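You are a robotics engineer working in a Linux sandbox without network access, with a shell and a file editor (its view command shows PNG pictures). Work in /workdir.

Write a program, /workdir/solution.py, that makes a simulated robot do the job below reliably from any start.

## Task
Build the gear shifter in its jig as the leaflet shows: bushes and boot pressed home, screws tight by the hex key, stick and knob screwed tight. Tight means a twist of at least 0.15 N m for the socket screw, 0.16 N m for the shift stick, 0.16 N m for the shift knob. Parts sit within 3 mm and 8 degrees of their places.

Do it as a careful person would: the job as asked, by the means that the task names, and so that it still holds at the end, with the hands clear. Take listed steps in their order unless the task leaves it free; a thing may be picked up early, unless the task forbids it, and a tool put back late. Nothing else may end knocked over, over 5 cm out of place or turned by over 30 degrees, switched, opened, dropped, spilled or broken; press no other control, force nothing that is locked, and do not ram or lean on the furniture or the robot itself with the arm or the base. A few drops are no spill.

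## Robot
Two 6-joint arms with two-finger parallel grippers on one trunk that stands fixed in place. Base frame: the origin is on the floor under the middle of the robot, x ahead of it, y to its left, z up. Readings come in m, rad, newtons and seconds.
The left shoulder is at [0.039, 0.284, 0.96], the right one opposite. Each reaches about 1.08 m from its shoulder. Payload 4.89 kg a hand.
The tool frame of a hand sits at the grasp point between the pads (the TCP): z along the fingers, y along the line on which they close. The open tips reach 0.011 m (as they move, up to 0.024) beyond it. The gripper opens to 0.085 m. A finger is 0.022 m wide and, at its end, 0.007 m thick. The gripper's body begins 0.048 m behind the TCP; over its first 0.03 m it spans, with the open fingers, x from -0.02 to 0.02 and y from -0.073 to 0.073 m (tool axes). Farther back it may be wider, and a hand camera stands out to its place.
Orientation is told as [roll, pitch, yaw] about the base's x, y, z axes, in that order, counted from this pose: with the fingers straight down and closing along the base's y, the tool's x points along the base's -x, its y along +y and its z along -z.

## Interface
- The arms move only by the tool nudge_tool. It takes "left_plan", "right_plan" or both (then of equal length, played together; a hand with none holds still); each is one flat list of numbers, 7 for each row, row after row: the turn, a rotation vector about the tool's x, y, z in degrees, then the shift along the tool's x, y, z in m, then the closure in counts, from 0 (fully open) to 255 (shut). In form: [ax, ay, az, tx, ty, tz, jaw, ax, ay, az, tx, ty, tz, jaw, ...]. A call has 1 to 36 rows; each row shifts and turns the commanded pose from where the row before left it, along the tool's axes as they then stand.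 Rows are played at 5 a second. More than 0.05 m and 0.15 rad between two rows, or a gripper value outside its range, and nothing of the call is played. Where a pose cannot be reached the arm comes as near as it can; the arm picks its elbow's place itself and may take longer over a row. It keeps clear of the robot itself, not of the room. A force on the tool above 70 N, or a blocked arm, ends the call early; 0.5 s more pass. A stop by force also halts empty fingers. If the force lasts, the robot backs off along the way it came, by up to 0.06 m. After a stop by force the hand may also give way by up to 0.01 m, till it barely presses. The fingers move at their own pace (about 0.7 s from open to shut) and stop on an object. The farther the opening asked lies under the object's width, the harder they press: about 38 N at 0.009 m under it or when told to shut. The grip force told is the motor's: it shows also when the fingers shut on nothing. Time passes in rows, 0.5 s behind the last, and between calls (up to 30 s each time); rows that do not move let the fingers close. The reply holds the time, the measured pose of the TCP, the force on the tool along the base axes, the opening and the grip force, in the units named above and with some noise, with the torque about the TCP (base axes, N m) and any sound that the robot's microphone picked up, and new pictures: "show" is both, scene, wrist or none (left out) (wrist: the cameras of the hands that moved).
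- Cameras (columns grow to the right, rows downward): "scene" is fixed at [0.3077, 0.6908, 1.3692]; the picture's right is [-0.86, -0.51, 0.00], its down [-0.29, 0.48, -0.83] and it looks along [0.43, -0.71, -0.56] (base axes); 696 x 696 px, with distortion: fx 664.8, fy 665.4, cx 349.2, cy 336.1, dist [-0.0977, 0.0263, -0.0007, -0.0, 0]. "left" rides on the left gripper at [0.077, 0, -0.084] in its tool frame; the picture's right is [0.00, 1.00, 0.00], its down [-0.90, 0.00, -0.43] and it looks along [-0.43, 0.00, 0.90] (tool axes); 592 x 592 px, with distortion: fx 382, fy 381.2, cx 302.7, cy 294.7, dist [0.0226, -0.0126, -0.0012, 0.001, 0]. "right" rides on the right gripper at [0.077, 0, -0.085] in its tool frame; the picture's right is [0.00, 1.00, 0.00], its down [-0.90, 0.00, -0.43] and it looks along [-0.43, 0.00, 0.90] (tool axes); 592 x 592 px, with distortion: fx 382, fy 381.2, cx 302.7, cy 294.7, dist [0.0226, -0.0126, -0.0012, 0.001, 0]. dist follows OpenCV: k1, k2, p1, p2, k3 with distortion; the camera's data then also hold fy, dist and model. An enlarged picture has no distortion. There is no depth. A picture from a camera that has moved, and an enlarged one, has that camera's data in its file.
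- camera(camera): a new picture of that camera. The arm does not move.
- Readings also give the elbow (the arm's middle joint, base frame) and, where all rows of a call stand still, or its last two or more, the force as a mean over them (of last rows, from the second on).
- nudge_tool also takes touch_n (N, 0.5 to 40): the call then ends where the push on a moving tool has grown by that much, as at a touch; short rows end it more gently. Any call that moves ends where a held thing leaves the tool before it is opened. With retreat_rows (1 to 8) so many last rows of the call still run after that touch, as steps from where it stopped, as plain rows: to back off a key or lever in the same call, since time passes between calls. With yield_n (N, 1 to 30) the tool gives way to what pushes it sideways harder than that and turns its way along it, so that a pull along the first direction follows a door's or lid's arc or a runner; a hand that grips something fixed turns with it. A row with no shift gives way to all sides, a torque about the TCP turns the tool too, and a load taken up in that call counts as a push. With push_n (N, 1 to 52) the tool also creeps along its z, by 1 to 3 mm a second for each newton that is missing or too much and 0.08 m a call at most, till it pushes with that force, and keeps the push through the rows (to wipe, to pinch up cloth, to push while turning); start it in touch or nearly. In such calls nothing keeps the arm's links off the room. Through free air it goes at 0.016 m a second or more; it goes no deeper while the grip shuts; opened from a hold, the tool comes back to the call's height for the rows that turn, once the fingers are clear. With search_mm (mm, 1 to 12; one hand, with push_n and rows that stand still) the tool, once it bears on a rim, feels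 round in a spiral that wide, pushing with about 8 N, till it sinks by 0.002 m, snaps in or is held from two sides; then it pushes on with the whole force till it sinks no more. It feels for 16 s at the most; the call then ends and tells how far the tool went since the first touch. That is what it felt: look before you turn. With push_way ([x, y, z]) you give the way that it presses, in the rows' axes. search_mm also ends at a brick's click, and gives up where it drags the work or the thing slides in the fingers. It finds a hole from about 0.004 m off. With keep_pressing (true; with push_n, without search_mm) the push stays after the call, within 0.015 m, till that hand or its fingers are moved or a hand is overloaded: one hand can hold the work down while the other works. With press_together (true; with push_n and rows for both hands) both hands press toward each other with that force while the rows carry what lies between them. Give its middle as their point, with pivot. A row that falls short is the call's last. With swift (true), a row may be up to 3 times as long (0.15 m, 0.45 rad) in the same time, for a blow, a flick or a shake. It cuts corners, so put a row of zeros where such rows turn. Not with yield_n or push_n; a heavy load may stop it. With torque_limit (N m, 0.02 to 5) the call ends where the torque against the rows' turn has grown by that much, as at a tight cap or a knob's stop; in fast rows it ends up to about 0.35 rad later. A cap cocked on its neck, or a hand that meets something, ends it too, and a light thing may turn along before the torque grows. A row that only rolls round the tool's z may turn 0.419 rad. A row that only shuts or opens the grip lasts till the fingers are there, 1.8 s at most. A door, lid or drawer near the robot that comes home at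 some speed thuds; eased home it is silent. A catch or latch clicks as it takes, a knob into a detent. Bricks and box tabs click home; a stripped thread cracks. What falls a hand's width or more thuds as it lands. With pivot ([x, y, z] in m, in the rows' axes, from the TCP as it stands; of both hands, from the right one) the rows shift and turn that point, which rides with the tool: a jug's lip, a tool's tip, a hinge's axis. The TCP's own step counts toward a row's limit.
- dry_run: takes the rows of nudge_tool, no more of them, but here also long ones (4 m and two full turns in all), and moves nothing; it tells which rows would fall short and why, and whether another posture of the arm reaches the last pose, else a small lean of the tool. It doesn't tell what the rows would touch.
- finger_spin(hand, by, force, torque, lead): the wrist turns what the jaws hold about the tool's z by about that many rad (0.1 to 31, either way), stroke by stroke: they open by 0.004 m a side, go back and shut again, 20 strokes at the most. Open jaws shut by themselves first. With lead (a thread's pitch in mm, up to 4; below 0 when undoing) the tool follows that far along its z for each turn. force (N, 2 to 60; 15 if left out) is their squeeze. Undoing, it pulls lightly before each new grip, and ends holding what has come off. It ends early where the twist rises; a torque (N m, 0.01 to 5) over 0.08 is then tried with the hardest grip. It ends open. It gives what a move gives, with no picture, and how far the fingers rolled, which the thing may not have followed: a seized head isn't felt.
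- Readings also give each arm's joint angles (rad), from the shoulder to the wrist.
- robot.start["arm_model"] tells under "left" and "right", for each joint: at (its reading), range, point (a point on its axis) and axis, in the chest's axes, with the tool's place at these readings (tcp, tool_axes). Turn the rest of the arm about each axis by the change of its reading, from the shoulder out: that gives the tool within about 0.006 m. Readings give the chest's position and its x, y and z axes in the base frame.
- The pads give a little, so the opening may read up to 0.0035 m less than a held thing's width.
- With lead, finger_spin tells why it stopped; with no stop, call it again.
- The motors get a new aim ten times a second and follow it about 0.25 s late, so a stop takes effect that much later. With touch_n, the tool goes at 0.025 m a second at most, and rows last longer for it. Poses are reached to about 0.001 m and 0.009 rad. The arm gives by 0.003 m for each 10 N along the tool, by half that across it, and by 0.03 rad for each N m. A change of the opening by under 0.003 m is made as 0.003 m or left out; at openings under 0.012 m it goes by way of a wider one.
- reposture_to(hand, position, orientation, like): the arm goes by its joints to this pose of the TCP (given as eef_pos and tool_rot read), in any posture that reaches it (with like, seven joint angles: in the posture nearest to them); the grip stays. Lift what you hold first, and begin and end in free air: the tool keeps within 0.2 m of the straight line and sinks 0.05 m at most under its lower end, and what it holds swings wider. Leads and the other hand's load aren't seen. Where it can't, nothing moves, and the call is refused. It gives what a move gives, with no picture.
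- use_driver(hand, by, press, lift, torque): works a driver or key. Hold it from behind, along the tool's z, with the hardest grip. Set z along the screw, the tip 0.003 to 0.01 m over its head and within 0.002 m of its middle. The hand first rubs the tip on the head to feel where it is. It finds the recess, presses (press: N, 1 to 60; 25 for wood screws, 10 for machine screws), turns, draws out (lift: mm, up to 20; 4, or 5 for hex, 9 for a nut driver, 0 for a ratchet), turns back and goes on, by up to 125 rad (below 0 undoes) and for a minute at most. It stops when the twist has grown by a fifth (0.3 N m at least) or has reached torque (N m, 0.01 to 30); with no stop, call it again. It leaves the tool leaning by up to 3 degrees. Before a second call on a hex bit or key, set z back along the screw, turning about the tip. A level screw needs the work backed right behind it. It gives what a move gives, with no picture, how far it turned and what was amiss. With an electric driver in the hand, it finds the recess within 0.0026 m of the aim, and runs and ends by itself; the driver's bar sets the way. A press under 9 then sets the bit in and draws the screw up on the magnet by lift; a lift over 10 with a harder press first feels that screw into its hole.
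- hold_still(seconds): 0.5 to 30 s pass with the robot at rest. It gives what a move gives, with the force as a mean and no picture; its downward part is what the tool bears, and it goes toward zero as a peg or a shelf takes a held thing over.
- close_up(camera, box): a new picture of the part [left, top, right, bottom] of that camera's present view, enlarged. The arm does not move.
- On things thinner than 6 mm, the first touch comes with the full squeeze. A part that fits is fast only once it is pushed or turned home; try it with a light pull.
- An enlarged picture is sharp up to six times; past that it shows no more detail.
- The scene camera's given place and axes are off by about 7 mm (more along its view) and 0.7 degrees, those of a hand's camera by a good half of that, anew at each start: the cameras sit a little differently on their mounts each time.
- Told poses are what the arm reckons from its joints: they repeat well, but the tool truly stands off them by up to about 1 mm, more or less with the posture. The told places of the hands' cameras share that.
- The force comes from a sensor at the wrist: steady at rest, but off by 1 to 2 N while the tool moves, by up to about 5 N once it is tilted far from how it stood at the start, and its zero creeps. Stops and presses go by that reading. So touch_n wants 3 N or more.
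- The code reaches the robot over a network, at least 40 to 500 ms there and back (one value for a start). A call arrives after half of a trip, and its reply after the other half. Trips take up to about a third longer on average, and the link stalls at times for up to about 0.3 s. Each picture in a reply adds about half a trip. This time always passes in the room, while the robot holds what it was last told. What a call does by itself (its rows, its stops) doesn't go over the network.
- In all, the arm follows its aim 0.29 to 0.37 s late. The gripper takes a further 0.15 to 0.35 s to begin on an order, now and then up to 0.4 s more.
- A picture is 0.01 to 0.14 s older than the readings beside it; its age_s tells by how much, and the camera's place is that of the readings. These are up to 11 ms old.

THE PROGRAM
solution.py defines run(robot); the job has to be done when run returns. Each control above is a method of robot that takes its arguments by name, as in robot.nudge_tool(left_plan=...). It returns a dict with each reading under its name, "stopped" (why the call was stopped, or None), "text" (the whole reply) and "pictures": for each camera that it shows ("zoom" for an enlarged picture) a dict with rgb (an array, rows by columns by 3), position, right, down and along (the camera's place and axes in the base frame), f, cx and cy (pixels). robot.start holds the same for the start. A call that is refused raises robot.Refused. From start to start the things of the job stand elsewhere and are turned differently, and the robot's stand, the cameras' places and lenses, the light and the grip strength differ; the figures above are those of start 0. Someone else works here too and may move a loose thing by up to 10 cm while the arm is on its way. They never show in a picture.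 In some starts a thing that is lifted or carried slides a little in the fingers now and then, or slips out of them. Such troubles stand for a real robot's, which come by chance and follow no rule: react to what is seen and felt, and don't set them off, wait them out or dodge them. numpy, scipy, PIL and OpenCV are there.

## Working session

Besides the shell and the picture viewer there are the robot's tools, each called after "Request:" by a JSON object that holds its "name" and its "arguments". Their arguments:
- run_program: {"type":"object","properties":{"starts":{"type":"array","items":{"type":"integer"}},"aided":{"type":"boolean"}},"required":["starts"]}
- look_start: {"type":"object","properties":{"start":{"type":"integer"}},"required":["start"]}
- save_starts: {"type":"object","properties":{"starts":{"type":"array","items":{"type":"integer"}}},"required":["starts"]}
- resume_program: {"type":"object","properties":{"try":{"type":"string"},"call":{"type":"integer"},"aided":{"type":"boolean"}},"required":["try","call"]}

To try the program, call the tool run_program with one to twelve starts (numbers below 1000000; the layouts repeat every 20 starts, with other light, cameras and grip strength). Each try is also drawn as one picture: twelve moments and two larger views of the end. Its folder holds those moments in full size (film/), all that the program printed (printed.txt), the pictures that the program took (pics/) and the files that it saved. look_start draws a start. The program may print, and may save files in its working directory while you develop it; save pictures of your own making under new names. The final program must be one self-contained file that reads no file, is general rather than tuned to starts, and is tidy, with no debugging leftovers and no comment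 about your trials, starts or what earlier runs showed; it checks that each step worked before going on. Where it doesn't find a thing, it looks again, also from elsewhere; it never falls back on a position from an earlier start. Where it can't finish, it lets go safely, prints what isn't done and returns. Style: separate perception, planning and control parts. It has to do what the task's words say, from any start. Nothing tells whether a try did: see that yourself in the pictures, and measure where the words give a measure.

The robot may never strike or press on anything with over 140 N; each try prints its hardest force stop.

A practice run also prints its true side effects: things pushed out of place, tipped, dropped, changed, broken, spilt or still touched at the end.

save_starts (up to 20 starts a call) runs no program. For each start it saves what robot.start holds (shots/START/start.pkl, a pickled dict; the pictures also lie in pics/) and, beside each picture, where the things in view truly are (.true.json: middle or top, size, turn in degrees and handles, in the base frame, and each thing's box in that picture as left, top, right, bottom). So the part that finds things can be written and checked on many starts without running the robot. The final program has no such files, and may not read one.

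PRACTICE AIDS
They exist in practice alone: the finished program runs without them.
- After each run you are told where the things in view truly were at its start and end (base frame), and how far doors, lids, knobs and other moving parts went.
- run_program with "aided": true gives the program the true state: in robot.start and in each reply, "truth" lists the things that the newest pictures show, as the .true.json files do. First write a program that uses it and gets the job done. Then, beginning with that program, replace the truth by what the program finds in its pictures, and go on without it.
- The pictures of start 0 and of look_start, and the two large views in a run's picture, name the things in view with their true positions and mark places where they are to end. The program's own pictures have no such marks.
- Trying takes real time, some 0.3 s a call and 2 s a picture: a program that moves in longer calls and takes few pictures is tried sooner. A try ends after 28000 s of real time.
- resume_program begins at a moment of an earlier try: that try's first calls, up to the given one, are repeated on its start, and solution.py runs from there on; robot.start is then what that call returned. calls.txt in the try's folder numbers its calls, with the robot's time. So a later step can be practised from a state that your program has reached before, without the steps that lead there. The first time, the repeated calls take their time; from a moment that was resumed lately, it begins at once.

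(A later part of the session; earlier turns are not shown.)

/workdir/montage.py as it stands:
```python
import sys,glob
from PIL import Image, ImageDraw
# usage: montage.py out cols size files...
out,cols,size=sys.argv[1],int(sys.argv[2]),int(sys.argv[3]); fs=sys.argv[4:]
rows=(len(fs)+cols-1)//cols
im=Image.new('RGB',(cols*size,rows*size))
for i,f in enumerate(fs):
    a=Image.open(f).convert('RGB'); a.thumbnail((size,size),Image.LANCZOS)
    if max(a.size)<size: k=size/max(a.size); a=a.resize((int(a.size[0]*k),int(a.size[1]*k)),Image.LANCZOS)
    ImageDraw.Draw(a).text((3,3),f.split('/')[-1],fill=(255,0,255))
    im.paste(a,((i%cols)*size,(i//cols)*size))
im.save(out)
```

Request:
{"name": "run_program", "arguments": {"starts": [2,5,15,6,10,7,3,18,4,11,12], "aided": true}}

```text
start 2: the program ran to its end; ended at 1607 s after 537 calls; force stops 0; side effects: sh lever is still touched; picture: runs/022_start2/film.png
truly, at the start (base frame, m): dowel pin middle [0.836, -0.218, 0.767], turned -112.0 degrees; dowel pin middle [0.824, -0.25, 0.767], turned -112.0 degrees; white pivot cup middle [0.707, -0.042, 0.748], turned -115.0 degrees; blue pivot cap middle [0.908, 0.409, 0.747], turned -139.0 degrees; ball lever middle [0.738, -0.136, 0.79], turned -92.0 degrees; brass thrust ring middle [0.733, -0.338, 0.785], turned -112.0 degrees; red collar middle [0.837, 0.257, 0.756], turned -104.0 degrees; retainer plate middle [0.684, 0.052, 0.747], turned -130.0 degrees; yellow mount bush middle [0.784, -0.208, 0.773], turned -112.0 degrees; yellow mount bush middle [0.766, -0.254, 0.773], turned -112.0 degrees; socket screw middle [0.801, -0.295, 0.77], turned -112.0 degrees; socket screw middle [0.789, -0.328, 0.77], turned -112.0 degrees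; socket screw middle [0.776, -0.36, 0.77], turned -112.0 degrees; socket screw middle [0.763, -0.393, 0.77], turned -112.0 degrees; dust boot middle [0.743, 0.223, 0.752], turned -53.0 degrees; shift stick middle [0.865, -0.299, 0.816], turned -112.0 degrees
truly, at the end (base frame, m): dowel pin middle [0.829, -0.009, 0.795], turned 170.0 degrees; dowel pin middle [0.956, -0.456, 0.744], turned -90.0 degrees; white pivot cup middle [0.859, -0.178, 0.752], turned 74.0 degrees; blue pivot cap middle [0.908, 0.409, 0.747], turned -139.0 degrees; ball lever middle [0.417, -0.462, 1.047], turned -101.0 degrees; brass thrust ring middle [0.733, -0.338, 0.785], turned -112.0 degrees; red collar middle [0.837, 0.257, 0.756], turned -104.0 degrees; retainer plate middle [0.684, 0.052, 0.747], turned -130.0 degrees; yellow mount bush middle [0.833, -0.04, 0.787], turned -91.0 degrees; yellow mount bush middle [0.824, -0.173, 0.754], turned 16.0 degrees; socket screw middle [0.801, -0.295, 0.77], turned -112.0 degrees; socket screw middle [0.789, -0.328, 0.77], turned -112.0 degrees; socket screw middle [0.776, -0.36, 0.77], turned -112.0 degrees; socket screw middle [0.763, -0.393, 0.77], turned -112.0 degrees; dust boot middle [0.743, 0.223, 0.752], turned -53.0 degrees; shift stick middle [0.865, -0.299, 0.816], turned -112.0 degrees

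start 5: the program ran to its end; ended at 1608 s after 526 calls; force stops 0; side effects: none; picture: runs/022_start5/film.png
truly, at the start (base frame, m): dowel pin middle [0.723, -0.14, 0.767], turned -76.0 degrees; dowel pin middle [0.732, -0.174, 0.767], turned -76.0 degrees; white pivot cup middle [0.704, 0.119, 0.748], turned -114.0 degrees; blue pivot cap middle [0.803, 0.399, 0.747], turned 24.0 degrees; ball lever middle [0.923, -0.147, 0.79], turned 59.0 degrees; brass thrust ring middle [0.71, -0.298, 0.785], turned -76.0 degrees; red collar middle [0.668, 0.015, 0.756], turned -173.0 degrees; retainer plate middle [0.917, 0.334, 0.747], turned -60.0 degrees; yellow mount bush middle [0.676, -0.162, 0.773], turned -76.0 degrees; yellow mount bush middle [0.688, -0.211, 0.773], turned -76.0 degrees; socket screw middle [0.741, -0.223, 0.77], turned -76.0 degrees; socket screw middle [0.749, -0.257, 0.77], turned -76.0 degrees; socket screw middle [0.758, -0.291, 0.77], turned -76.0 degrees; socket screw middle [0.767, -0.325, 0.77], turned -76.0 degrees; dust boot middle [0.663, 0.282, 0.752], turned -88.0 degrees; shift stick middle [0.794, -0.189, 0.816], turned -76.0 degrees
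truly, at the end (base frame, m): dowel pin middle [0.826, 0.067, 0.784], turned -74.0 degrees; dowel pin middle [0.729, 0.383, 0.744], turned 120.0 degrees; white pivot cup middle [0.704, 0.119, 0.748], turned -114.0 degrees; blue pivot cap middle [0.803, 0.399, 0.747], turned 24.0 degrees; ball lever middle [0.923, -0.147, 0.79], turned 59.0 degrees; brass thrust ring middle [0.71, -0.298, 0.785], turned -76.0 degrees; red collar middle [0.668, 0.015, 0.756], turned -173.0 degrees; retainer plate middle [0.917, 0.334, 0.747], turned -60.0 degrees; yellow mount bush middle [0.83, 0.126, 0.761], turned 164.0 degrees; yellow mount bush middle [0.688, -0.211, 0.773], turned -76.0 degrees; socket screw middle [0.741, -0.223, 0.77], turned -76.0 degrees; socket screw middle [0.749, -0.257, 0.77], turned -76.0 degrees; socket screw middle [0.758, -0.291, 0.77], turned -76.0 degrees; socket screw middle [0.767, -0.325, 0.77], turned -76.0 degrees; dust boot middle [0.663, 0.282, 0.752], turned -88.0 degrees; shift stick middle [0.794, -0.189, 0.816], turned -76.0 degrees

start 15: the program ran to its end; ended at 1610 s after 499 calls; force stops 0; side effects: none; picture: runs/022_start15/film.png
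truly, at the start (base frame, m): dowel pin middle [0.756, -0.181, 0.767], turned -74.0 degrees; dowel pin middle [0.766, -0.214, 0.767], turned -74.0 degrees; white pivot cup middle [0.863, 0.33, 0.748], turned 37.0 degrees; blue pivot cap middle [0.932, 0.155, 0.747], turned 172.0 degrees; ball lever middle [0.664, 0.007, 0.751], turned 75.0 degrees; brass thrust ring middle [0.748, -0.339, 0.785], turned -74.0 degrees; red collar middle [0.66, -0.058, 0.756], turned -11.0 degrees; retainer plate middle [0.687, 0.111, 0.747], turned -74.0 degrees; yellow mount bush middle [0.709, -0.205, 0.773], turned -74.0 degrees; yellow mount bush middle [0.723, -0.253, 0.773], turned -74.0 degrees; socket screw middle [0.776, -0.264, 0.77], turned -74.0 degrees; socket screw middle [0.786, -0.297, 0.77], turned -74.0 degrees; socket screw middle [0.795, -0.331, 0.77], turned -74.0 degrees; socket screw middle [0.805, -0.364, 0.77], turned -74.0 degrees; dust boot middle [0.834, 0.2, 0.752], turned -8.0 degrees; shift stick middle [0.828, -0.228, 0.816], turned -74.0 degrees
truly, at the end (base frame, m): dowel pin middle [0.757, -0.127, 0.744], turned 15.0 degrees; dowel pin middle [0.828, -0.13, 0.744], turned 106.0 degrees; white pivot cup middle [0.83, 0.01, 0.784], turned 75.0 degrees; blue pivot cap middle [0.83, 0.01, 0.799], turned -174.0 degrees; ball lever middle [0.83, 0.01, 0.811], turned -90.0 degrees; brass thrust ring middle [0.83, 0.01, 0.81], turned -21.0 degrees; red collar middle [0.83, 0.01, 0.798], turned -89.0 degrees; retainer plate middle [0.687, 0.111, 0.747], turned -74.0 degrees; yellow mount bush middle [0.83, 0.076, 0.761], turned 178.0 degrees; yellow mount bush middle [0.816, -0.122, 0.756], turned -70.0 degrees; socket screw middle [0.776, -0.264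, 0.77], turned -74.0 degrees; socket screw middle [0.786, -0.297, 0.77], turned -74.0 degrees; socket screw middle [0.795, -0.331, 0.77], turned -74.0 degrees; socket screw middle [0.805, -0.364, 0.77], turned -74.0 degrees; dust boot middle [0.834, 0.2, 0.752], turned -8.0 degrees; shift stick middle [0.828, -0.228, 0.816], turned -74.0 degrees

start 6: the program ran to its end; ended at 1608 s after 570 calls; force stops 0; side effects: none; picture: runs/022_start6/film.png
truly, at the start (base frame, m): dowel pin middle [0.823, -0.161, 0.767], turned -111.0 degrees; dowel pin middle [0.811, -0.193, 0.767], turned -111.0 degrees; white pivot cup middle [0.802, 0.158, 0.748], turned -158.0 degrees; blue pivot cap middle [0.77, -0.053, 0.747], turned -57.0 degrees; ball lever middle [0.673, -0.019, 0.79], turned 129.0 degrees; brass thrust ring middle [0.721, -0.282, 0.785], turned -111.0 degrees; red collar middle [0.845, 0.435, 0.756], turned 159.0 degrees; retainer plate middle [0.783, 0.287, 0.747], turned 128.0 degrees; yellow mount bush middle [0.771, -0.151, 0.773], turned -111.0 degrees; yellow mount bush middle [0.753, -0.198, 0.773], turned -111.0 degrees; socket screw middle [0.789, -0.239, 0.77], turned -111.0 degrees; socket screw middle [0.777, -0.271, 0.77], turned -111.0 degrees; socket screw middle [0.765, -0.304, 0.77], turned -111.0 degrees; socket screw middle [0.752, -0.337, 0.77], turned -111.0 degrees; dust boot middle [0.978, 0.018, 0.752], turned 98.0 degrees; shift stick middle [0.853, -0.241, 0.816], turned -111.0 degrees
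truly, at the end (base frame, m): dowel pin middle [0.823, -0.161, 0.767], turned -111.0 degrees; dowel pin middle [0.811, -0.193, 0.767], turned -111.0 degrees; white pivot cup middle [0.859, 0.075, 0.768], turned -157.0 degrees; ball lever middle [0.881, 0.009, 0.811], turned 90.0 degrees; red collar middle [0.88, 0.009, 0.798], turned 90.0 degrees; retainer plate middle [0.884, 0.007, 0.821], turned -83.0 degrees; yellow mount bush middle [0.771, -0.151, 0.773], turned -111.0 degrees; yellow mount bush middle [0.753, -0.198, 0.773], turned -111.0 degrees; socket screw middle [0.962, -0.361, 0.745], turned 45.0 degrees; socket screw middle [0.777, -0.271, 0.77], turned -111.0 degrees; socket screw middle [0.765, -0.304, 0.77], turned -111.0 degrees; socket screw middle [0.752, -0.337, 0.77], turned -111.0 degrees; dust boot middle [0.883, 0.008, 0.835], turned 36.0 degrees; shift stick middle [0.853, -0.241, 0.816], turned -111.0 degrees; shift knob middle [0.829, -0.297, 0.795], turned -111.0 degrees

start 10: the program ran to its end; ended at 1605 s after 556 calls; force stops 0; side effects: none; picture: runs/022_start10/film.png
truly, at the start (base frame, m): dowel pin middle [0.895, -0.195, 0.767], turned -96.0 degrees; dowel pin middle [0.891, -0.23, 0.767], turned -96.0 degrees; white pivot cup middle [0.687, 0.306, 0.748], turned -178.0 degrees; blue pivot cap middle [0.711, 0.119, 0.747], turned -41.0 degrees; ball lever middle [1.0, -0.077, 0.79], turned -4.0 degrees; brass thrust ring middle [0.827, -0.339, 0.785], turned -96.0 degrees; red collar middle [0.755, -0.093, 0.756], turned -38.0 degrees; retainer plate middle [0.982, 0.224, 0.747], turned 68.0 degrees; yellow mount bush middle [0.842, -0.2, 0.773], turned -96.0 degrees; yellow mount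 bush middle [0.837, -0.249, 0.773], turned -96.0 degrees; socket screw middle [0.882, -0.279, 0.77], turned -96.0 degrees; socket screw middle [0.878, -0.314, 0.77], turned -96.0 degrees; socket screw middle [0.874, -0.349, 0.77], turned -96.0 degrees; socket screw middle [0.871, -0.384, 0.77], turned -96.0 degrees; dust boot middle [0.791, 0.246, 0.752], turned 172.0 degrees; shift stick middle [0.943, -0.266, 0.816], turned -96.0 degrees
truly, at the end (base frame, m): dowel pin middle [0.895, -0.195, 0.767], turned -96.0 degrees; dowel pin middle [0.891, -0.23, 0.767], turned -96.0 degrees; ball lever middle [0.879, -0.04, 0.811], turned -88.0 degrees; red collar middle [0.88, -0.04, 0.798], turned -88.0 degrees; retainer plate middle [0.98, 0.225, 0.747], turned 65.0 degrees; yellow mount bush middle [0.842, -0.2, 0.773], turned -96.0 degrees; yellow mount bush middle [0.837, -0.249, 0.773], turned -96.0 degrees; socket screw middle [0.862, -0.008, 0.808], turned -138.0 degrees; socket screw middle [0.878, -0.314, 0.77], turned -124.0 degrees; socket screw middle [0.874, -0.349, 0.77], turned -96.0 degrees; socket screw middle [0.871, -0.384, 0.77], turned -96.0 degrees; dust boot middle [0.88, -0.04, 0.826], turned 56.0 degrees; shift stick middle [0.943, -0.266, 0.816], turned -96.0 degrees; shift knob middle [0.935, -0.325, 0.795], turned -96.0 degrees

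start 7: the program ran to its end; ended at 1612 s after 491 calls; force stops 0; side effects: none; picture: runs/022_start7/film.png
truly, at the start (base frame, m): dowel pin middle [0.819, -0.112, 0.767], turned -105.0 degrees; dowel pin middle [0.81, -0.146, 0.767], turned -105.0 degrees; white pivot cup middle [0.772, 0.35, 0.748], turned -65.0 degrees; blue pivot cap middle [0.844, 0.4, 0.747], turned 58.0 degrees; ball lever middle [0.823, -0.405, 0.79], turned 11.0 degrees; brass thrust ring middle [0.729, -0.243, 0.785], turned -105.0 degrees; red collar middle [0.725, 0.229, 0.756], turned 75.0 degrees; retainer plate middle [0.904, 0.279, 0.747], turned 28.0 degrees; yellow mount bush middle [0.766, -0.108, 0.773], turned -105.0 degrees; yellow mount bush middle [0.753, -0.157, 0.773], turned -105.0 degrees; socket screw middle [0.793, -0.193, 0.77], turned -105.0 degrees; socket screw middle [0.784, -0.227, 0.77], turned -105.0 degrees; socket screw middle [0.774, -0.261, 0.77], turned -105.0 degrees; socket screw middle [0.765, -0.295, 0.77], turned -105.0 degrees; dust boot middle [0.927, 0.173, 0.752], turned -94.0 degrees; shift stick middle [0.856, -0.19, 0.816], turned -105.0 degrees
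truly, at the end (base frame, m): dowel pin middle [0.831, 0.029, 0.795], turned -124.0 degrees; dowel pin middle [0.831, 0.093, 0.795], turned -94.0 degrees; white pivot cup middle [0.772, 0.35, 0.748], turned -65.0 degrees; blue pivot cap middle [0.844, 0.4, 0.747], turned 58.0 degrees; ball lever middle [0.823, -0.405, 0.79], turned 11.0 degrees; brass thrust ring middle [0.73, -0.243, 0.785], turned -105.0 degrees; red collar middle [0.831, 0.061, 0.798], turned -90.0 degrees; retainer plate middle [0.832, 0.061, 0.821], turned 90.0 degrees; yellow mount bush middle [0.766, -0.108, 0.773], turned -105.0 degrees; yellow mount bush middle [0.753, -0.157, 0.773], turned -105.0 degrees; socket screw middle [0.847, 0.028, 0.808], turned -49.0 degrees; socket screw middle [0.814, 0.093, 0.808], turned -177.0 degrees; socket screw middle [0.874, -0.057, 0.752], turned 132.0 degrees; socket screw middle [0.764, -0.294, 0.771], turned -113.0 degrees; dust boot middle [0.927, 0.173, 0.752], turned -94.0 degrees; shift stick middle [0.856, -0.19, 0.816], turned -105.0 degrees

start 3: the program ran to its end; ended at 1606 s after 559 calls; force stops 0; side effects: none; picture: runs/022_start3/film.png
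truly, at the start (base frame, m): dowel pin middle [0.86, -0.185, 0.767], turned -121.0 degrees; dowel pin middle [0.842, -0.215, 0.767], turned -121.0 degrees; white pivot cup middle [0.7, 0.232, 0.748], turned -2.0 degrees; blue pivot cap middle [0.769, 0.097, 0.747], turned -164.0 degrees; ball lever middle [1.006, 0.01, 0.79], turned -98.0 degrees; brass thrust ring middle [0.738, -0.287, 0.785], turned -121.0 degrees; red collar middle [0.862, 0.177, 0.756], turned -85.0 degrees; retainer plate middle [0.964, 0.162, 0.747], turned 172.0 degrees; yellow mount bush middle [0.81, -0.167, 0.773], turned -121.0 degrees; yellow mount bush middle [0.785, -0.21, 0.773], turned -121.0 degrees; socket screw middle [0.813, -0.256, 0.77], turned -121.0 degrees; socket screw middle [0.795, -0.286, 0.77], turned -121.0 degrees; socket screw middle [0.777, -0.316, 0.77], turned -121.0 degrees; socket screw middle [0.759, -0.346, 0.77], turned -121.0 degrees; dust boot middle [0.85, 0.324, 0.752], turned 4.0 degrees; shift stick middle [0.875, -0.27, 0.816], turned -121.0 degrees
truly, at the end (base frame, m): dowel pin middle [0.881, 0.043, 0.795], turned -106.0 degrees; dowel pin middle [0.881, -0.021, 0.795], turned -101.0 degrees; white pivot cup middle [0.7, 0.232, 0.748], turned -2.0 degrees; blue pivot cap middle [0.769, 0.097, 0.747], turned -164.0 degrees; ball lever middle [1.006, 0.01, 0.79], turned -98.0 degrees; brass thrust ring middle [0.738, -0.287, 0.785], turned -121.0 degrees; red collar middle [0.881, 0.011, 0.798], turned -90.0 degrees; retainer plate middle [0.882, 0.011, 0.821], turned 90.0 degrees; yellow mount bush middle [0.81, -0.167, 0.773], turned -121.0 degrees; yellow mount bush middle [0.784, -0.209, 0.773], turned -122.0 degrees; socket screw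 middle [0.864, 0.043, 0.808], turned -172.0 degrees; socket screw middle [0.898, -0.021, 0.808], turned 173.0 degrees; socket screw middle [0.719, 0.371, 0.745], turned 91.0 degrees; socket screw middle [0.898, 0.043, 0.808], turned -114.0 degrees; dust boot middle [0.85, 0.324, 0.752], turned 4.0 degrees; shift stick middle [0.875, -0.27, 0.816], turned -121.0 degrees

start 18: the program ran to its end; ended at 1449 s after 524 calls; force stops 0; side effects: none; picture: runs/022_start18/film.png
truly, at the start (base frame, m): dowel pin middle [0.932, -0.146, 0.767], turned -89.0 degrees; dowel pin middle [0.933, -0.181, 0.767], turned -89.0 degrees; white pivot cup middle [0.714, 0.355, 0.748], turned 42.0 degrees; blue pivot cap middle [0.74, 0.257, 0.747], turned -119.0 degrees; ball lever middle [0.772, -0.417, 0.79], turned 50.0 degrees; brass thrust ring middle [0.883, -0.297, 0.785], turned -89.0 degrees; red collar middle [0.727, 0.081, 0.756], turned 82.0 degrees; retainer plate middle [0.88, 0.25, 0.747], turned 100.0 degrees; yellow mount bush middle [0.881, -0.157, 0.773], turned -89.0 degrees; yellow mount bush middle [0.882, -0.207, 0.773], turned -89.0 degrees; socket screw middle [0.93, -0.231, 0.77], turned -89.0 degrees; socket screw middle [0.931, -0.266, 0.77], turned -89.0 degrees; socket screw middle [0.931, -0.301, 0.77], turned -89.0 degrees; socket screw middle [0.932, -0.336, 0.77], turned -89.0 degrees; dust boot middle [0.805, 0.154, 0.752], turned 163.0 degrees; shift stick middle [0.99, -0.21, 0.816], turned -89.0 degrees
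truly, at the end (base frame, m): dowel pin middle [0.88, 0.043, 0.795], turned -79.0 degrees; white pivot cup middle [0.714, 0.355, 0.748], turned 42.0 degrees; blue pivot cap middle [0.74, 0.257, 0.747], turned -119.0 degrees; ball lever middle [0.772, -0.417, 0.79], turned 50.0 degrees; brass thrust ring middle [0.883, -0.297, 0.785], turned -89.0 degrees; red collar middle [0.881, 0.011, 0.798], turned 91.0 degrees; retainer plate middle [0.881, 0.011, 0.821], turned 91.0 degrees; yellow mount bush middle [0.881, -0.157, 0.773], turned -89.0 degrees; yellow mount bush middle [0.882, -0.207, 0.773], turned -89.0 degrees; socket screw middle [0.897, -0.021, 0.808], turned 31.0 degrees; socket screw middle [0.863, -0.021, 0.808], turned 76.0 degrees; socket screw middle [0.931, -0.302, 0.771], turned -42.0 degrees; socket screw middle [0.897, 0.043, 0.808], turned -40.0 degrees; dust boot middle [0.881, 0.011, 0.835], turned -6.0 degrees; shift stick middle [0.989, -0.21, 0.816], turned -86.0 degrees; shift knob middle [0.989, -0.27, 0.795], turned -86.0 degrees

start 4: the program ran to its end; ended at 1608 s after 547 calls; force stops 0; side effects: none; picture: runs/022_start4/film.png
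truly, at the start (base frame, m): dowel pin middle [0.823, -0.189, 0.767], turned -100.0 degrees; dowel pin middle [0.816, -0.223, 0.767], turned -100.0 degrees; white pivot cup middle [0.873, 0.336, 0.748], turned 36.0 degrees; blue pivot cap middle [0.76, 0.381, 0.747], turned -1.0 degrees; ball lever middle [0.965, -0.303, 0.79], turned 113.0 degrees; brass thrust ring middle [0.745, -0.327, 0.785], turned -100.0 degrees; red collar middle [0.761, -0.092, 0.756], turned 24.0 degrees; retainer plate middle [0.807, 0.178, 0.747], turned 42.0 degrees; yellow mount bush middle [0.77, -0.189, 0.773], turned -100.0 degrees; yellow mount bush middle [0.761, -0.239, 0.773], turned -100.0 degrees; socket screw middle [0.804, -0.272, 0.77], turned -100.0 degrees; socket screw middle [0.797, -0.306, 0.77], turned -100.0 degrees; socket screw middle [0.791, -0.341, 0.77], turned -100.0 degrees; socket screw middle [0.785, -0.375, 0.77], turned -100.0 degrees; dust boot middle [0.71, 0.188, 0.752], turned 62.0 degrees; shift stick middle [0.866, -0.263, 0.816], turned -100.0 degrees
truly, at the end (base frame, m): dowel pin middle [0.822, -0.189, 0.767], turned -100.0 degrees; dowel pin middle [0.816, -0.223, 0.767], turned -94.0 degrees; white pivot cup middle [0.873, 0.336, 0.748], turned 36.0 degrees; blue pivot cap middle [0.76, 0.381, 0.747], turned -1.0 degrees; ball lever middle [0.965, -0.303, 0.79], turned 113.0 degrees; brass thrust ring middle [0.744, -0.327, 0.785], turned -100.0 degrees; red collar middle [0.761, -0.092, 0.756], turned 24.0 degrees; retainer plate middle [0.807, 0.178, 0.747], turned 42.0 degrees; yellow mount bush middle [0.769, -0.189, 0.773], turned -100.0 degrees; yellow mount bush middle [0.759, -0.238, 0.773], turned -89.0 degrees; socket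 screw middle [0.802, -0.273, 0.771], turned -93.0 degrees; socket screw middle [0.797, -0.306, 0.77], turned -100.0 degrees; socket screw middle [0.791, -0.341, 0.77], turned -100.0 degrees; socket screw middle [0.785, -0.375, 0.77], turned -100.0 degrees; dust boot middle [0.71, 0.188, 0.752], turned 62.0 degrees; shift stick middle [0.967, -0.453, 0.782], turned -6.0 degrees

start 11: the program ran to its end; ended at 1469 s after 487 calls; force stops 0; side effects: sh key on the floor; picture: runs/022_start11/film.png
truly, at the start (base frame, m): dowel pin middle [0.821, -0.145, 0.767], turned -102.0 degrees; dowel pin middle [0.814, -0.179, 0.767], turned -102.0 degrees; white pivot cup middle [0.931, 0.152, 0.748], turned -76.0 degrees; blue pivot cap middle [0.922, 0.228, 0.747], turned 97.0 degrees; ball lever middle [0.716, -0.166, 0.79], turned -146.0 degrees; brass thrust ring middle [0.739, -0.281, 0.785], turned -102.0 degrees; red collar middle [0.686, 0.138, 0.756], turned 146.0 degrees; retainer plate middle [0.948, 0.334, 0.747], turned -133.0 degrees; yellow mount bush middle [0.768, -0.144, 0.773], turned -102.0 degrees; yellow mount bush middle [0.758, -0.193, 0.773], turned -102.0 degrees; socket screw middle [0.8, -0.227, 0.77], turned -102.0 degrees; socket screw middle [0.792, -0.261, 0.77], turned -102.0 degrees; socket screw middle [0.785, -0.296, 0.77], turned -102.0 degrees; socket screw middle [0.778, -0.33, 0.77], turned -102.0 degrees; dust boot middle [0.689, 0.397, 0.752], turned -179.0 degrees; shift stick middle [0.862, -0.22, 0.816], turned -102.0 degrees
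truly, at the end (base frame, m): dowel pin middle [0.768, -0.096, 0.744], turned -126.0 degrees; dowel pin middle [0.842, -0.081, 0.744], turned 50.0 degrees; white pivot cup middle [0.931, 0.152, 0.748], turned -76.0 degrees; blue pivot cap middle [0.922, 0.228, 0.747], turned 97.0 degrees; ball lever middle [0.642, -0.217, 0.751], turned 41.0 degrees; brass thrust ring middle [0.739, -0.281, 0.785], turned -102.0 degrees; red collar middle [0.686, 0.138, 0.756], turned 146.0 degrees; retainer plate middle [0.948, 0.334, 0.747], turned -133.0 degrees; yellow mount bush middle [0.831, 0.126, 0.761], turned 111.0 degrees; yellow mount bush middle [0.83, -0.006, 0.761], turned -13.0 degrees; socket screw middle [0.8, -0.227, 0.77], turned -102.0 degrees; socket screw middle [0.792, -0.261, 0.77], turned -102.0 degrees; socket screw middle [0.785, -0.296, 0.77], turned -102.0 degrees; socket screw middle [0.778, -0.33, 0.77], turned -102.0 degrees; dust boot middle [0.689, 0.397, 0.752], turned -179.0 degrees; shift stick middle [0.862, -0.219, 0.816], turned -73.0 degrees

start 12: the program ran to its end; ended at 1609 s after 542 calls; force stops 0; side effects: none; picture: runs/022_start12/film.png
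truly, at the start (base frame, m): dowel pin middle [0.777, -0.201, 0.767], turned -89.0 degrees; dowel pin middle [0.778, -0.236, 0.767], turned -89.0 degrees; white pivot cup middle [1.025, -0.017, 0.748], turned 160.0 degrees; blue pivot cap middle [0.74, 0.291, 0.747], turned -73.0 degrees; ball lever middle [0.758, -0.093, 0.79], turned -178.0 degrees; brass thrust ring middle [0.728, -0.352, 0.785], turned -89.0 degrees; red collar middle [0.747, 0.001, 0.756], turned -34.0 degrees; retainer plate middle [0.819, 0.174, 0.747], turned -151.0 degrees; yellow mount bush middle [0.726, -0.212, 0.773], turned -89.0 degrees; yellow mount bush middle [0.726, -0.262, 0.773], turned -89.0 degrees; socket screw middle [0.775, -0.286, 0.77], turned -89.0 degrees; socket screw middle [0.775, -0.321, 0.77], turned -89.0 degrees; socket screw middle [0.776, -0.356, 0.77], turned -89.0 degrees; socket screw middle [0.776, -0.391, 0.77], turned -89.0 degrees; dust boot middle [1.035, 0.143, 0.752], turned 78.0 degrees; shift stick middle [0.834, -0.265, 0.816], turned -89.0 degrees
truly, at the end (base frame, m): dowel pin middle [0.774, -0.079, 0.744], turned -11.0 degrees; dowel pin middle [0.778, -0.236, 0.767], turned -89.0 degrees; white pivot cup middle [1.025, -0.017, 0.748], turned 160.0 degrees; blue pivot cap middle [0.74, 0.291, 0.747], turned -73.0 degrees; ball lever middle [0.758, -0.093, 0.79], turned -178.0 degrees; brass thrust ring middle [0.728, -0.352, 0.785], turned -88.0 degrees; red collar middle [0.747, 0.001, 0.756], turned -34.0 degrees; retainer plate middle [0.819, 0.174, 0.747], turned -151.0 degrees; yellow mount bush middle [0.726, -0.212, 0.773], turned -89.0 degrees; yellow mount bush middle [0.726, -0.262, 0.773], turned -89.0 degrees; socket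 screw middle [0.774, -0.287, 0.771], turned -98.0 degrees; socket screw middle [0.775, -0.321, 0.77], turned -89.0 degrees; socket screw middle [0.776, -0.356, 0.77], turned -89.0 degrees; socket screw middle [0.776, -0.391, 0.77], turned -89.0 degrees; dust boot middle [1.035, 0.143, 0.752], turned 78.0 degrees; shift stick middle [0.835, -0.265, 0.816], turned -90.0 degrees
```

```bash
cd /workdir; for s in 2 5 15 6 10 7 3 18 4 11 12; do echo "== $s"; grep -E "^(RESULT|CAP|[a-z]+: )" runs/022_start$s/log.txt | grep -v "slipped out" | sed -e 's/RESULT //' -e 's/^[a-z]*: the /  ~/' | tr '\n' ';' | cut -c1-900; echo; done
```

```text
== 2
pin drop OK 92s;  ~bush can't be found;  ~bush can't be found;  ~bush can't be found;bush FAILED 346s;  ~pin lies out of the fingers' reach;  ~pin lies out of the fingers' reach;  ~pin lies out of the fingers' reach;pin FAILED 256s;  ~bush did not stay where it was put;  ~bush did not stay where it was put;  ~bush did not stay where it was put;bush FAILED 316s;  ~cup doesn't go in;  ~cup doesn't go in;cup FAILED 369s;CAP;

== 5
  ~pin can't be found;  ~pin can't be found;  ~pin can't be found;pin FAILED 826s;bush drop OK 133s;  ~pin is not where it was;CAP;

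== 15
  ~pin lies out of the fingers' reach;  ~pin lies out of the fingers' reach;  ~pin lies out of the fingers' reach;pin FAILED 192s;bush drop OK 97s;  ~pin lies out of the fingers' reach;  ~pin lies out of the fingers' reach;  ~pin lies out of the fingers' reach;pin FAILED 174s;  ~bush did not stay where it was put;  ~bush did not stay where it was put;  ~bush did not stay where it was put;bush FAILED 322s;cup drop OK 86s;  ~lever is not where it was;lever drop OK 282s;cap drop OK 86s;ring drop OK 84s;CAP;

== 6
prepare  OK 46s;cup drop OK 45s;  ~lever doesn't go in;lever drop OK 319s;cap drop OK 76s;ring drop OK 87s;collar drop OK 116s;  ~plate did not stay where it was put;  ~plate did not stay where it was put;plate drop OK 283s;  ~boot did not stay where it was put;  ~boot is not seen in its seat;  ~boot can't be found;boot FAILED 367s;CAP;

== 10
prepare  OK 0s;cup drop OK 88s;lever drop OK 165s;cap drop OK 105s;ring drop OK 76s;collar drop OK 125s;  ~plate lies out of the fingers' reach;  ~plate lies out of the fingers' reach;  ~plate lies out of the fingers' reach;plate FAILED 112s;  ~boot did not stay where it was put;  ~boot is not seen in its seat;boot drop OK 312s;  ~screw could not be gripped;screw drop OK 228s;  ~screw can't be found;CAP;

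== 7
prepare  OK 0s;pin  OK 35s;pin  OK 27s;collar  OK 43s;plate  OK 32s;  ~screw could not be gripped;screw drop OK 409s;screw drop OK 167s;  ~screw can't be found;  ~screw can't be found;  ~screw can't be found;screw FAILED 485s;  ~screw could not be gripped;CAP;

== 3
prepare  OK 0s;pin  OK 40s;pin  OK 26s;collar  OK 169s;plate  OK 30s;  ~screw is not seen in its seat;screw drop OK 227s;screw drop OK 270s;screw drop OK 79s;  ~screw can't be laid so that it can be taken;CAP;

== 18
prepare  OK 0s;pin  OK 32s;pin  OK 23s;collar  OK 35s;plate  OK 26s;screw drop OK 92s;  ~screw did not stay where it was put;  ~screw did not stay where it was put;  ~screw did not stay where it was put;screw FAILED 429s;screw drop OK 153s;screw drop OK 76s;boot drop OK 84s;  ~key can't be found;  ~key can't be found;  ~key can't be found;key FAILED 278s;stick drop OK 97s;

== 4
  ~key can't be found;  ~key can't be found;  ~key can't be found;key FAILED 189s;stick drop OK 147s;knob drop OK 41s;  ~stick could not be gripped;  ~stick is not seen in its seat;  ~stick doesn't go in;stick FAILED 535s;  ~knob doesn't go in;  ~knob is not seen in its seat;knob drop OK 410s;  ~pin could not be gripped;  ~pin could not be gripped;  ~pin could not be gripped;CAP;

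== 11
  ~knob can't be found;  ~knob can't be found;  ~knob can't be found;knob FAILED 475s;stick drop OK 90s;  ~key can't be found;  ~key can't be found;  ~key can't be found;key FAILED 190s;stick drop OK 42s;bush drop OK 95s;  ~pin lies out of the fingers' reach;  ~pin lies out of the fingers' reach;  ~pin lies out of the fingers' reach;pin FAILED 150s;bush drop OK 80s;  ~pin lies out of the fingers' reach;  ~pin lies out of the fingers' reach;pin FAILED 182s;

== 12
  ~key can't be found;  ~key can't be found;  ~key can't be found;key FAILED 334s;stick drop OK 82s;knob drop OK 76s;stick drop OK 42s;  ~knob can't be found;  ~knob can't be found;  ~knob can't be found;knob FAILED 616s;  ~pin could not be gripped;  ~pin is not where it was;CAP;
```

```bash
cd /workdir; cat > dl.py <<'EOF'
import sys,re
run,task=sys.argv[1],int(sys.argv[2]); mx=int(sys.argv[3]) if len(sys.argv)>3 else 40
n=-1; out=[]; call=''; last=None
for l in open('runs/%s/log.txt'%run):
    l=l.rstrip()
    if l.startswith('TASK'): n+=1
    m=re.match(r'\s+#(\d+)',l)
    if m: call=m.group(1)
    if n!=task: continue
    if 'TRUTH' in l:
        t=re.sub(r"'size': \[[^]]*\], |, 'foot_top_z.*|'centre': |[{}']",'',l.strip())
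        if t!=last: out.append('    '+t)
        last=t
    elif re.match(r'(TASK|DROP|RESULT|[a-z]+: |\s+> (detect|fit_resting|lower|work_in|fit_height)|\s+plan )',l):
        if 'detect' in l and 'False []' in l: continue
        s=re.sub(r'\s+',' ',l.replace("'",'').replace('. ',' ').replace('.]',']'))
        if out and out[-1].endswith(s): continue
        out.append('#%s %s'%(call,s))
print('\n'.join(out[:mx]))
EOF
python dl.py 022_start4 0 14; python dl.py 022_start12 0 8;python dl.py 022_start18 10 8; python dl.py 022_start11 2 8;  python dl.py 022_start11 0 14; python dl.py 022_start12 4 14
```

```text
#38 TASK key
#44 DROP key row 11 of 23 at [ 854 -141 947]
#46 key: the key slipped out of the fingers
#51  > detect key True [0.12 [ 841 -255 845] 23, 0.05 [ 886 -295 792] 73, 0.00 [ 832 -278 841] 19, 0.00 [ 808 -359 784] 71]
#61  > detect key True [0.09 [ 789 -274 887] 15, 0.02 [ 774 -220 846] 24, 0.02 [ 900 -298 769] 77]
#61 key: the key cant be found
#76  > detect key True [0.00 [ 832 -279 841] 19, 0.00 [ 839 -370 778] 66, 0.00 [ 826 -289 845] 24, 0.00 [ 816 -348 807] 71]
#86  > detect key True [0.13 [ 832 -272 852] 16, 0.12 [ 832 -269 853] 18, 0.02 [ 810 -291 787] 53]
#86 key: the key cant be found
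#101  > detect key True [0.00 [ 835 -279 845] 18, 0.00 [ 806 -311 845] 8, 0.00 [ 809 -359 782] 73]
#111  > detect key True [0.18 [ 822 -268 863] 18, 0.06 [ 839 -267 851] 23, 0.06 [ 840 -223 784] 89]
#111 key: the key cant be found
#111 RESULT key FAILED 189s
#38 TASK key
#44 DROP key row 2 of 33 at [ 835 -382 947]
#46 key: the key slipped out of the fingers
#51  > detect key True [0.35 [ 745 -257 795] 91, 0.14 [ 773 -292 829] 23, 0.00 [ 864 -455 847] 35]
#57  > fit_resting key 0.13 mid [ 750.6 -242.4 788.8] tilt 88
#67  > detect key True [0.14 [ 762 -230 866] 12, 0.11 [ 752 -241 791] 86, 0.03 [ 726 -280 846] 32]
#67 key: the key cant be found
#82  > detect key True [0.39 [ 725 -269 841] 39, 0.36 [ 743 -255 789] 90, 0.09 [ 788 -301 797] 81, 0.00 [ 863 -456 847] 32]
#383 TASK key
#390 DROP key row 4 of 16 at [ 969 -256 932]
#392 key: the key slipped out of the fingers
#397  > detect key True [0.21 [ 960 -190 779] 85, 0.12 [ 903 -158 780] 85, 0.08 [ 983 -181 841] 14, 0.05 [ 932 -180 863] 29]
#404  > fit_resting key 0.27 mid [ 961.5 -194 782.6] tilt 89
#414  > detect key True [0.20 [ 925 -155 847] 8, 0.16 [ 926 -160 844] 13, 0.15 [ 912 -147 790] 85, 0.15 [ 914 -146 790] 82]
#414 key: the key cant be found
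#429  > detect key True [0.24 [ 960 -188 783] 83, 0.13 [ 905 -159 777] 89, 0.07 [ 984 -183 843] 14, 0.06 [ 933 -179 862] 29]
#226 TASK key
#232 DROP key row 11 of 20 at [822 -65 932]
#234 key: the key slipped out of the fingers
#239  > detect key True []
#249 key: the key cant be found
#264  > detect key True []
#274 key: the key cant be found
#289  > detect key True []
#38 TASK knob
#38  plan knob right 1.3 w48 gap6.0 [ -0 -18 -82]
#45 DROP knob row 0 of 21 at [ 855 -269 897]
#47 knob: the knob slipped out of the fingers
#52  > detect knob False [0.16 [ 680 -182 763] 0, 0.11 [736 407 763] 0, 0.07 [ 688 -356 763] 0, 0.07 [871 213 763] 0]
#52  > detect knob True [0.17 [774 79 805] 125, 0.17 [774 75 806] 34, 0.15 [ 707 -222 788] 63, 0.14 [ 716 -239 797] 43]
#62  > detect knob False [0.11 [ 620 -525 763] 0, 0.08 [ 620 -488 763] 0, 0.06 [ 620 -287 763] 0, 0.06 [ 620 -373 763] 0]
#62  > detect knob True [0.23 [813 57 817] 103, 0.23 [823 70 794] 74, 0.22 [815 57 816] 27, 0.22 [825 70 794] 46]
#69  > fit_resting knob 0.26 mid [837.8 61.2 791 ] tilt 164
#76  > fit_resting knob 0.27 mid [837 65.3 792 ] tilt 145
#83  > fit_resting knob 0.00 mid [816 5.7 754.2] tilt 148
#83 knob: the knob cant be found
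#97  > detect knob False [0.16 [ 679 -184 763] 0, 0.11 [734 413 763] 0, 0.06 [926 -24 763] 0, 0.06 [ 686 -355 763] 0]
#97  > detect knob True [0.19 [ 707 -223 789] 126, 0.15 [840 -13 804] 132, 0.11 [ 694 -363 768] 106, 0.11 [ 694 -363 768] 36]
#232 TASK knob
#232  plan knob right 1.0 w48 gap6.0 [ -0 -18 41]
#238 DROP knob row 9 of 19 at [ 854 -172 963]
#240 knob: the knob slipped out of the fingers
#245  > detect knob False [0.04 [699 -99 763] 0, 0.04 [972 -99 763] 0, 0.04 [ 965 -108 763] 0, 0.02 [ 957 -218 763] 0]
#245  > detect knob True [0.25 [873 -5 783] 107, 0.24 [874 -9 789] 35, 0.24 [811 145 771] 2, 0.23 [811 146 770] 77]
#251  > fit_resting knob 0.00 mid [873.7 5.2 774.8] tilt 130
#258  > fit_resting knob 0.18 mid [803.1 162.1 751.4] tilt 159
#265  > fit_resting knob 0.20 mid [875.9 -6.6 781.4] tilt 124
#271  > fit_resting knob 0.00 mid [896.1 -52.2 751.8] tilt 130
#278  > fit_resting knob 0.21 mid [886 6.1 781.6] tilt 149
#287  > detect knob False [0.54 [1148 -418 763] 0, 0.07 [ 669 -395 763] 0, 0.06 [1102 99 763] 0, 0.04 [ 669 -517 763] 0]
#287  > detect knob True [0.54 [1149 -419 762] 117, 0.53 [1148 -419 763] 11, 0.22 [875 29 789] 107, 0.21 [875 29 789] 73]
#293  > fit_resting knob 0.00 mid [874.6 16.1 776 ] tilt 159
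```

```bash
cd /workdir; grep -c TRUTH runs/022_start*/log.txt | tr '\n' ' '; cat > pm.py <<'EOF'
"""pm.py cols size RUN:call ... ; call -> latest picture at or before that log call; 'o' suffix = overlay; RUN:fN = film frame"""
import sys,glob,os,re,subprocess
def picture(run,call):
    ov=call.endswith('o'); call=call.rstrip('o')
    if call[0]=='f': return sorted(glob.glob('runs/%s/film/*'%run))[int(call[1:])]
    call=int(call)
    if ov: return [f for f in sorted(glob.glob('runs/%s/ov/*'%run)) if int(os.path.basename(f)[:4])<=call][-1]
    k=sum(1 for l in open('runs/%s/log.txt'%run) if (m:=re.match(r'\s+#(\d+) (camera|close_up)',l)) and int(m.group(1))<=call)
    fs=[f for f in sorted(glob.glob('runs/%s/pics/*.png'%run),key=lambda f:int(os.path.basename(f).split('_')[0])) if not os.path.basename(f).startswith('000')]
    return fs[k-1]
if __name__=='__main__':
    pre=os.environ.get('R','022')
    fs=[picture(pre+'_start'+a.split(':')[0],c) for a in sys.argv[3:] for c in a.split(':')[1].split(',')]
    subprocess.run(['python','montage.py','/tmp/m.png',sys.argv[1],sys.argv[2],*fs])
EOF
ls runs/022_start4/film | tr '\n' ' '; python pm.py 3 420 4:61 12:57o 18:404o 11:f-1 4:f-1 12:f-1
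```

```text
runs/022_start10/log.txt:53 runs/022_start11/log.txt:26 runs/022_start12/log.txt:24 runs/022_start15/log.txt:49 runs/022_start18/log.txt:43 runs/022_start2/log.txt:58 runs/022_start3/log.txt:39 runs/022_start4/log.txt:30 runs/022_start5/log.txt:94 runs/022_start6/log.txt:44 runs/022_start7/log.txt:66 00_0s.png 01_45s.png 02_111s.png 03_166s.png 04_235s.png 05_382s.png 06_531s.png 07_809s.png 08_970s.png 09_1152s.png 10_1430s.png 11_1608s.png 
```

View /tmp/m.png

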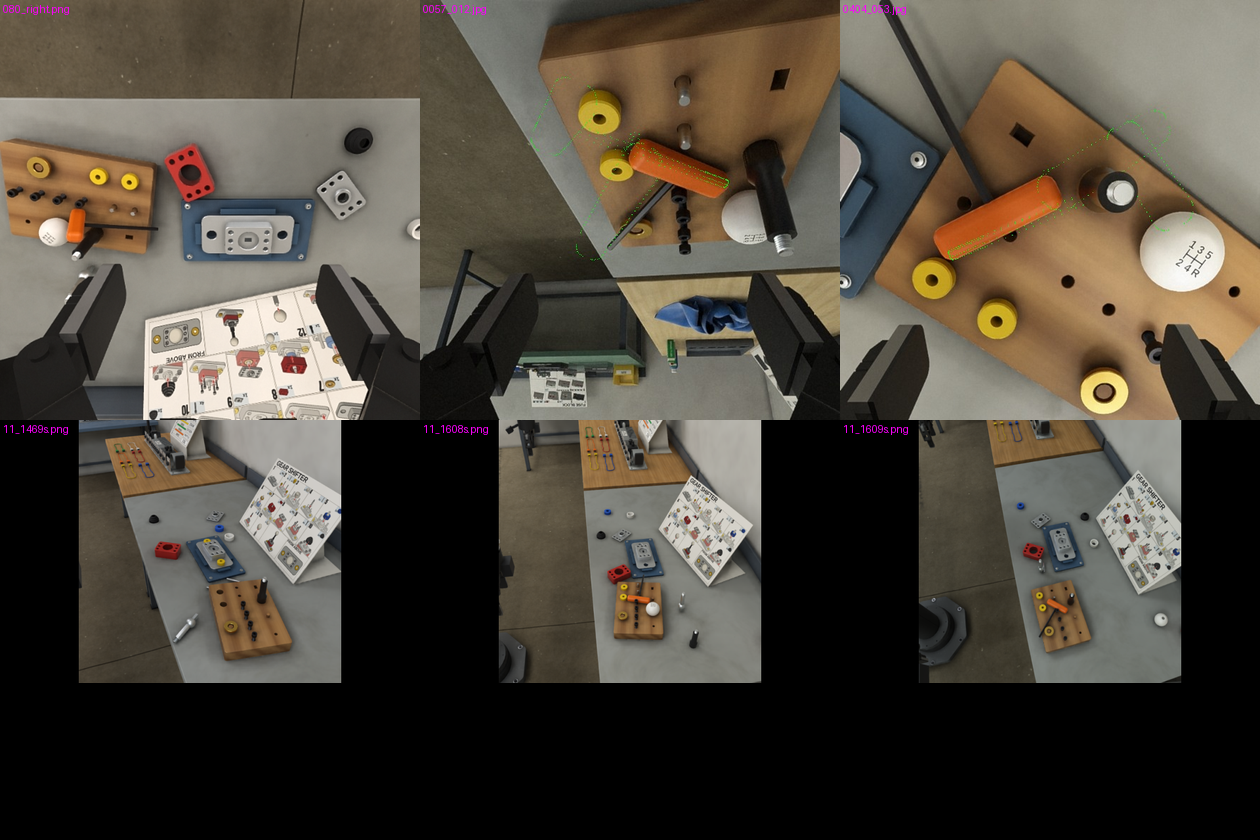

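```bash
cd /workdir; python dl.py 022_start2 1 9; python dl.py 022_start2 2 9; python dl.py 022_start2 3 14;  python dl.py 022_start5 0 12; python dl.py 022_start5 2 14; python dl.py 022_start15 0 8; python dl.py 022_start15 3 14
```

```text
#71 TASK bush
#71  plan bush right 0.9 w26 gap6.0 [-0 -6 28]
#77 DROP bush row 9 of 17 at [827 14 852]
#79 bush: the bush slipped out of the fingers
#86  > fit_height bush 0.0 score 0.13
#88  > fit_height bush 0.0 score 0.22
    TRUTH bush [833.0, -39.0, 788.0], yaw: -56.0, tilt: 57
#88  > detect bush True [0.37 [832 -38 790] 156, 0.36 [833 -38 789] 157]
#95  > fit_resting bush 0.28 mid [833.6 -38.7 788.7] tilt 90
#196 TASK pin
#196  plan pin right 0.4 w8 gap6.0 [-0 0 -2]
#202 DROP pin row 1 of 11 at [ 825 -205 826]
#204 pin: the pin slipped out of the fingers
#209  > detect pin False [0.09 [ 742 -148 763] 0, 0.09 [ 895 -316 763] 0, 0.05 [765 8 763] 0, 0.03 [ 711 -110 763] 0]
    TRUTH pin [821.0, -271.0, 778.0], yaw: -10.0, tilt: 90
#209  > detect pin True [0.34 [833 -88 778] 103, 0.34 [835 -90 777] 84, 0.33 [ 820 -270 778] 90, 0.28 [ 922 -305 744] 109]
#215  > fit_resting pin 0.20 mid [832 -84.9 783.4] tilt 59
#222  > fit_resting pin 0.56 mid [ 820.9 -269.7 775.3] tilt 91
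#276 TASK bush
#276  plan bush right 0.8 w26 gap6.0 [-0 0 -2]
#282 DROP bush row 9 of 17 at [ 823 -122 808]
#284 bush: the bush slipped out of the fingers
#291  > fit_height bush 0.0 score 0.15
#293  > fit_height bush 0.0 score 0.17
#293  > detect bush False [0.34 [ 818 -167 750] 0]
    TRUTH bush [833.0, -39.0, 788.0], yaw: -56.0, tilt: 57
    TRUTH bush [821.0, -171.0, 755.0], yaw: 14.0, tilt: 151
#299  > fit_resting bush 0.62 mid [ 820.3 -170.7 753.9] tilt 151
    TRUTH bush [833.0, -39.0, 788.0], yaw: -56.0, tilt: 57
    TRUTH bush [821.0, -171.0, 755.0], yaw: 14.0, tilt: 151
#299  plan bush None
#299  plan lever right 0.4 w14 gap6.0 [ 0 -12 8]
#38 TASK pin
#38  plan pin left 0.4 w8 gap6.0 [ 0 0 -36]
#45 DROP pin row 9 of 14 at [830 92 826]
#47 pin: the pin slipped out of the fingers
#54  > fit_height pin 9.0 score 0.15
#56  > fit_height pin 0.0 score -0.05
#56  > detect pin False [0.36 [ 819 -141 763] 0, 0.32 [807 -91 763] 0, 0.20 [732 17 763] 0, 0.10 [664 -95 763] 0]
    TRUTH pin [826.0, 67.0, 784.0], yaw: -74.0, tilt: 81
#63  > fit_resting pin 0.30 mid [ 819.2 -126.8 751.7] tilt 89
#63  > detect pin True [0.41 [712 120 784] 6, 0.39 [843 111 769] 84, 0.39 [843 111 769] 84, 0.37 [833 110 778] 99]
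#70  > fit_resting pin 0.23 mid [712.6 102.6 792.9] tilt 105
#77  > fit_resting pin 0.00 mid [832.6 104 772.5] tilt 30
#359 TASK pin
#359  plan pin right 0.4 w8 gap6.0 [-0 -6 14]
#366 DROP pin row 6 of 13 at [812 -8 827]
#368 pin: the pin slipped out of the fingers
#373  > detect pin False [0.17 [705 -87 763] 0, 0.09 [ 820 -142 763] 0, 0.07 [ 818 -137 763] 0, 0.06 [677 138 763] 0]
    TRUTH pin [826.0, 67.0, 784.0], yaw: -74.0, tilt: 81
    TRUTH pin [793.0, -47.0, 752.0], yaw: -24.0, tilt: 90
#373  > detect pin True [0.38 [791 -45 751] 84, 0.28 [ 696 -102 762] 18, 0.24 [ 713 -105 743] 106, 0.24 [746 118 793] 4]
    TRUTH pin [826.0, 67.0, 784.0], yaw: -74.0, tilt: 81
    TRUTH pin [793.0, -47.0, 752.0], yaw: -24.0, tilt: 90
#380  > fit_resting pin 0.28 mid [800.4 -63.7 733.2] tilt 30
    TRUTH pin [826.0, 67.0, 784.0], yaw: -74.0, tilt: 81
    TRUTH pin [793.0, -47.0, 752.0], yaw: -24.0, tilt: 90
#387  > fit_resting pin 0.14 mid [ 700.3 -107 761.6] tilt 83
#44 TASK pin
#44  plan pin right 0.5 w8 gap6.0 [ 0 -6 -34]
#51 DROP pin row 3 of 14 at [786 -95 826]
#53 pin: the pin slipped out of the fingers
#58  > detect pin False [0.20 [ 848 -161 763] 0, 0.12 [731 -68 763] 0, 0.12 [730 -67 763] 0, 0.08 [ 644 -103 763] 0]
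    TRUTH pin [757.0, -127.0, 744.0], yaw: 15.0, tilt: 90
#58  > detect pin True [0.33 [831 -38 772] 84, 0.33 [831 -39 773] 84, 0.32 [ 758 -123 754] 90, 0.32 [830 -39 771] 99]
#64  > fit_resting pin 0.00 mid [849.6 -17.2 757.4] tilt 16
#180 TASK bush
#180  plan bush right 0.8 w26 gap6.0 [-0 -0 6]
#186 DROP bush row 10 of 16 at [831 -56 808]
#188 bush: the bush slipped out of the fingers
#195  > fit_height bush 9.0 score 0.11
#197  > fit_height bush 0.0 score 0.13
#197  > detect bush False [0.57 [ 808 -123 750] 0, 0.56 [ 811 -123 750] 0]
    TRUTH bush [808.0, -123.0, 755.0], yaw: 14.0, tilt: 154
#203  > fit_resting bush 0.46 mid [ 808.9 -123.7 754.2] tilt 154
#203  plan bush None
#203  plan drag (right, array([130., 1., 0]))
#215  > fit_resting bush 0.00 mid [ 944.8 -115.8 755 ] tilt 150
    TRUTH bush [818.0, -119.0, 759.0], yaw: -32.0, tilt: 115
#215 bush: the bush did not stay where it was put
```

```bash
cd /workdir; python pm.py 4 350 2:95o,299o,222o 5:54,56,380o 15:203o,215o; python dl.py 022_start2 2 30 | tail -n +10 | grep -v TRUTH | head -14;  python dl.py 022_start15 0 30 | tail -n +9 | grep -v TRUTH | head -8
```

```text
#222  plan pin None
#222  plan lever right 0.2 w14 gap6.0 [ 0 -6 8]
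#222  plan lever left 0.2 w14 gap6.0 [ -0 -6 -32]
#222  plan pin None
#222  plan drag (right, array([ 5., 40., 0]))
#234  > fit_resting pin 0.65 mid [ 821.2 -268.3 776.5] tilt 88
#234  plan pin None
#234  plan pin right 1.8 w8 gap6.0 [ 0 -4 81]
#234  plan pin None
#234  plan pin right 1.8 w8 gap6.0 [ 0 -4 81]
#245  > lower pin -1.7
#253  > fit_resting pin 0.54 mid [ 955.7 -455.3 738.5] tilt 86
#253  plan pin None
#253  plan drag None
#71  > fit_resting pin 0.54 mid [ 759.3 -128.2 741.2] tilt 97
#71  plan pin None
#71  plan collar right 0.4 w56 gap6.0 [ 0 -6 -10]
#71  plan collar left 0.3 w56 gap6.0 [ 0 -6 -10]
#71  plan pin None
#71  plan drag None
#71 pin: the pin lies out of the fingers reach
#82  plan pin None
```

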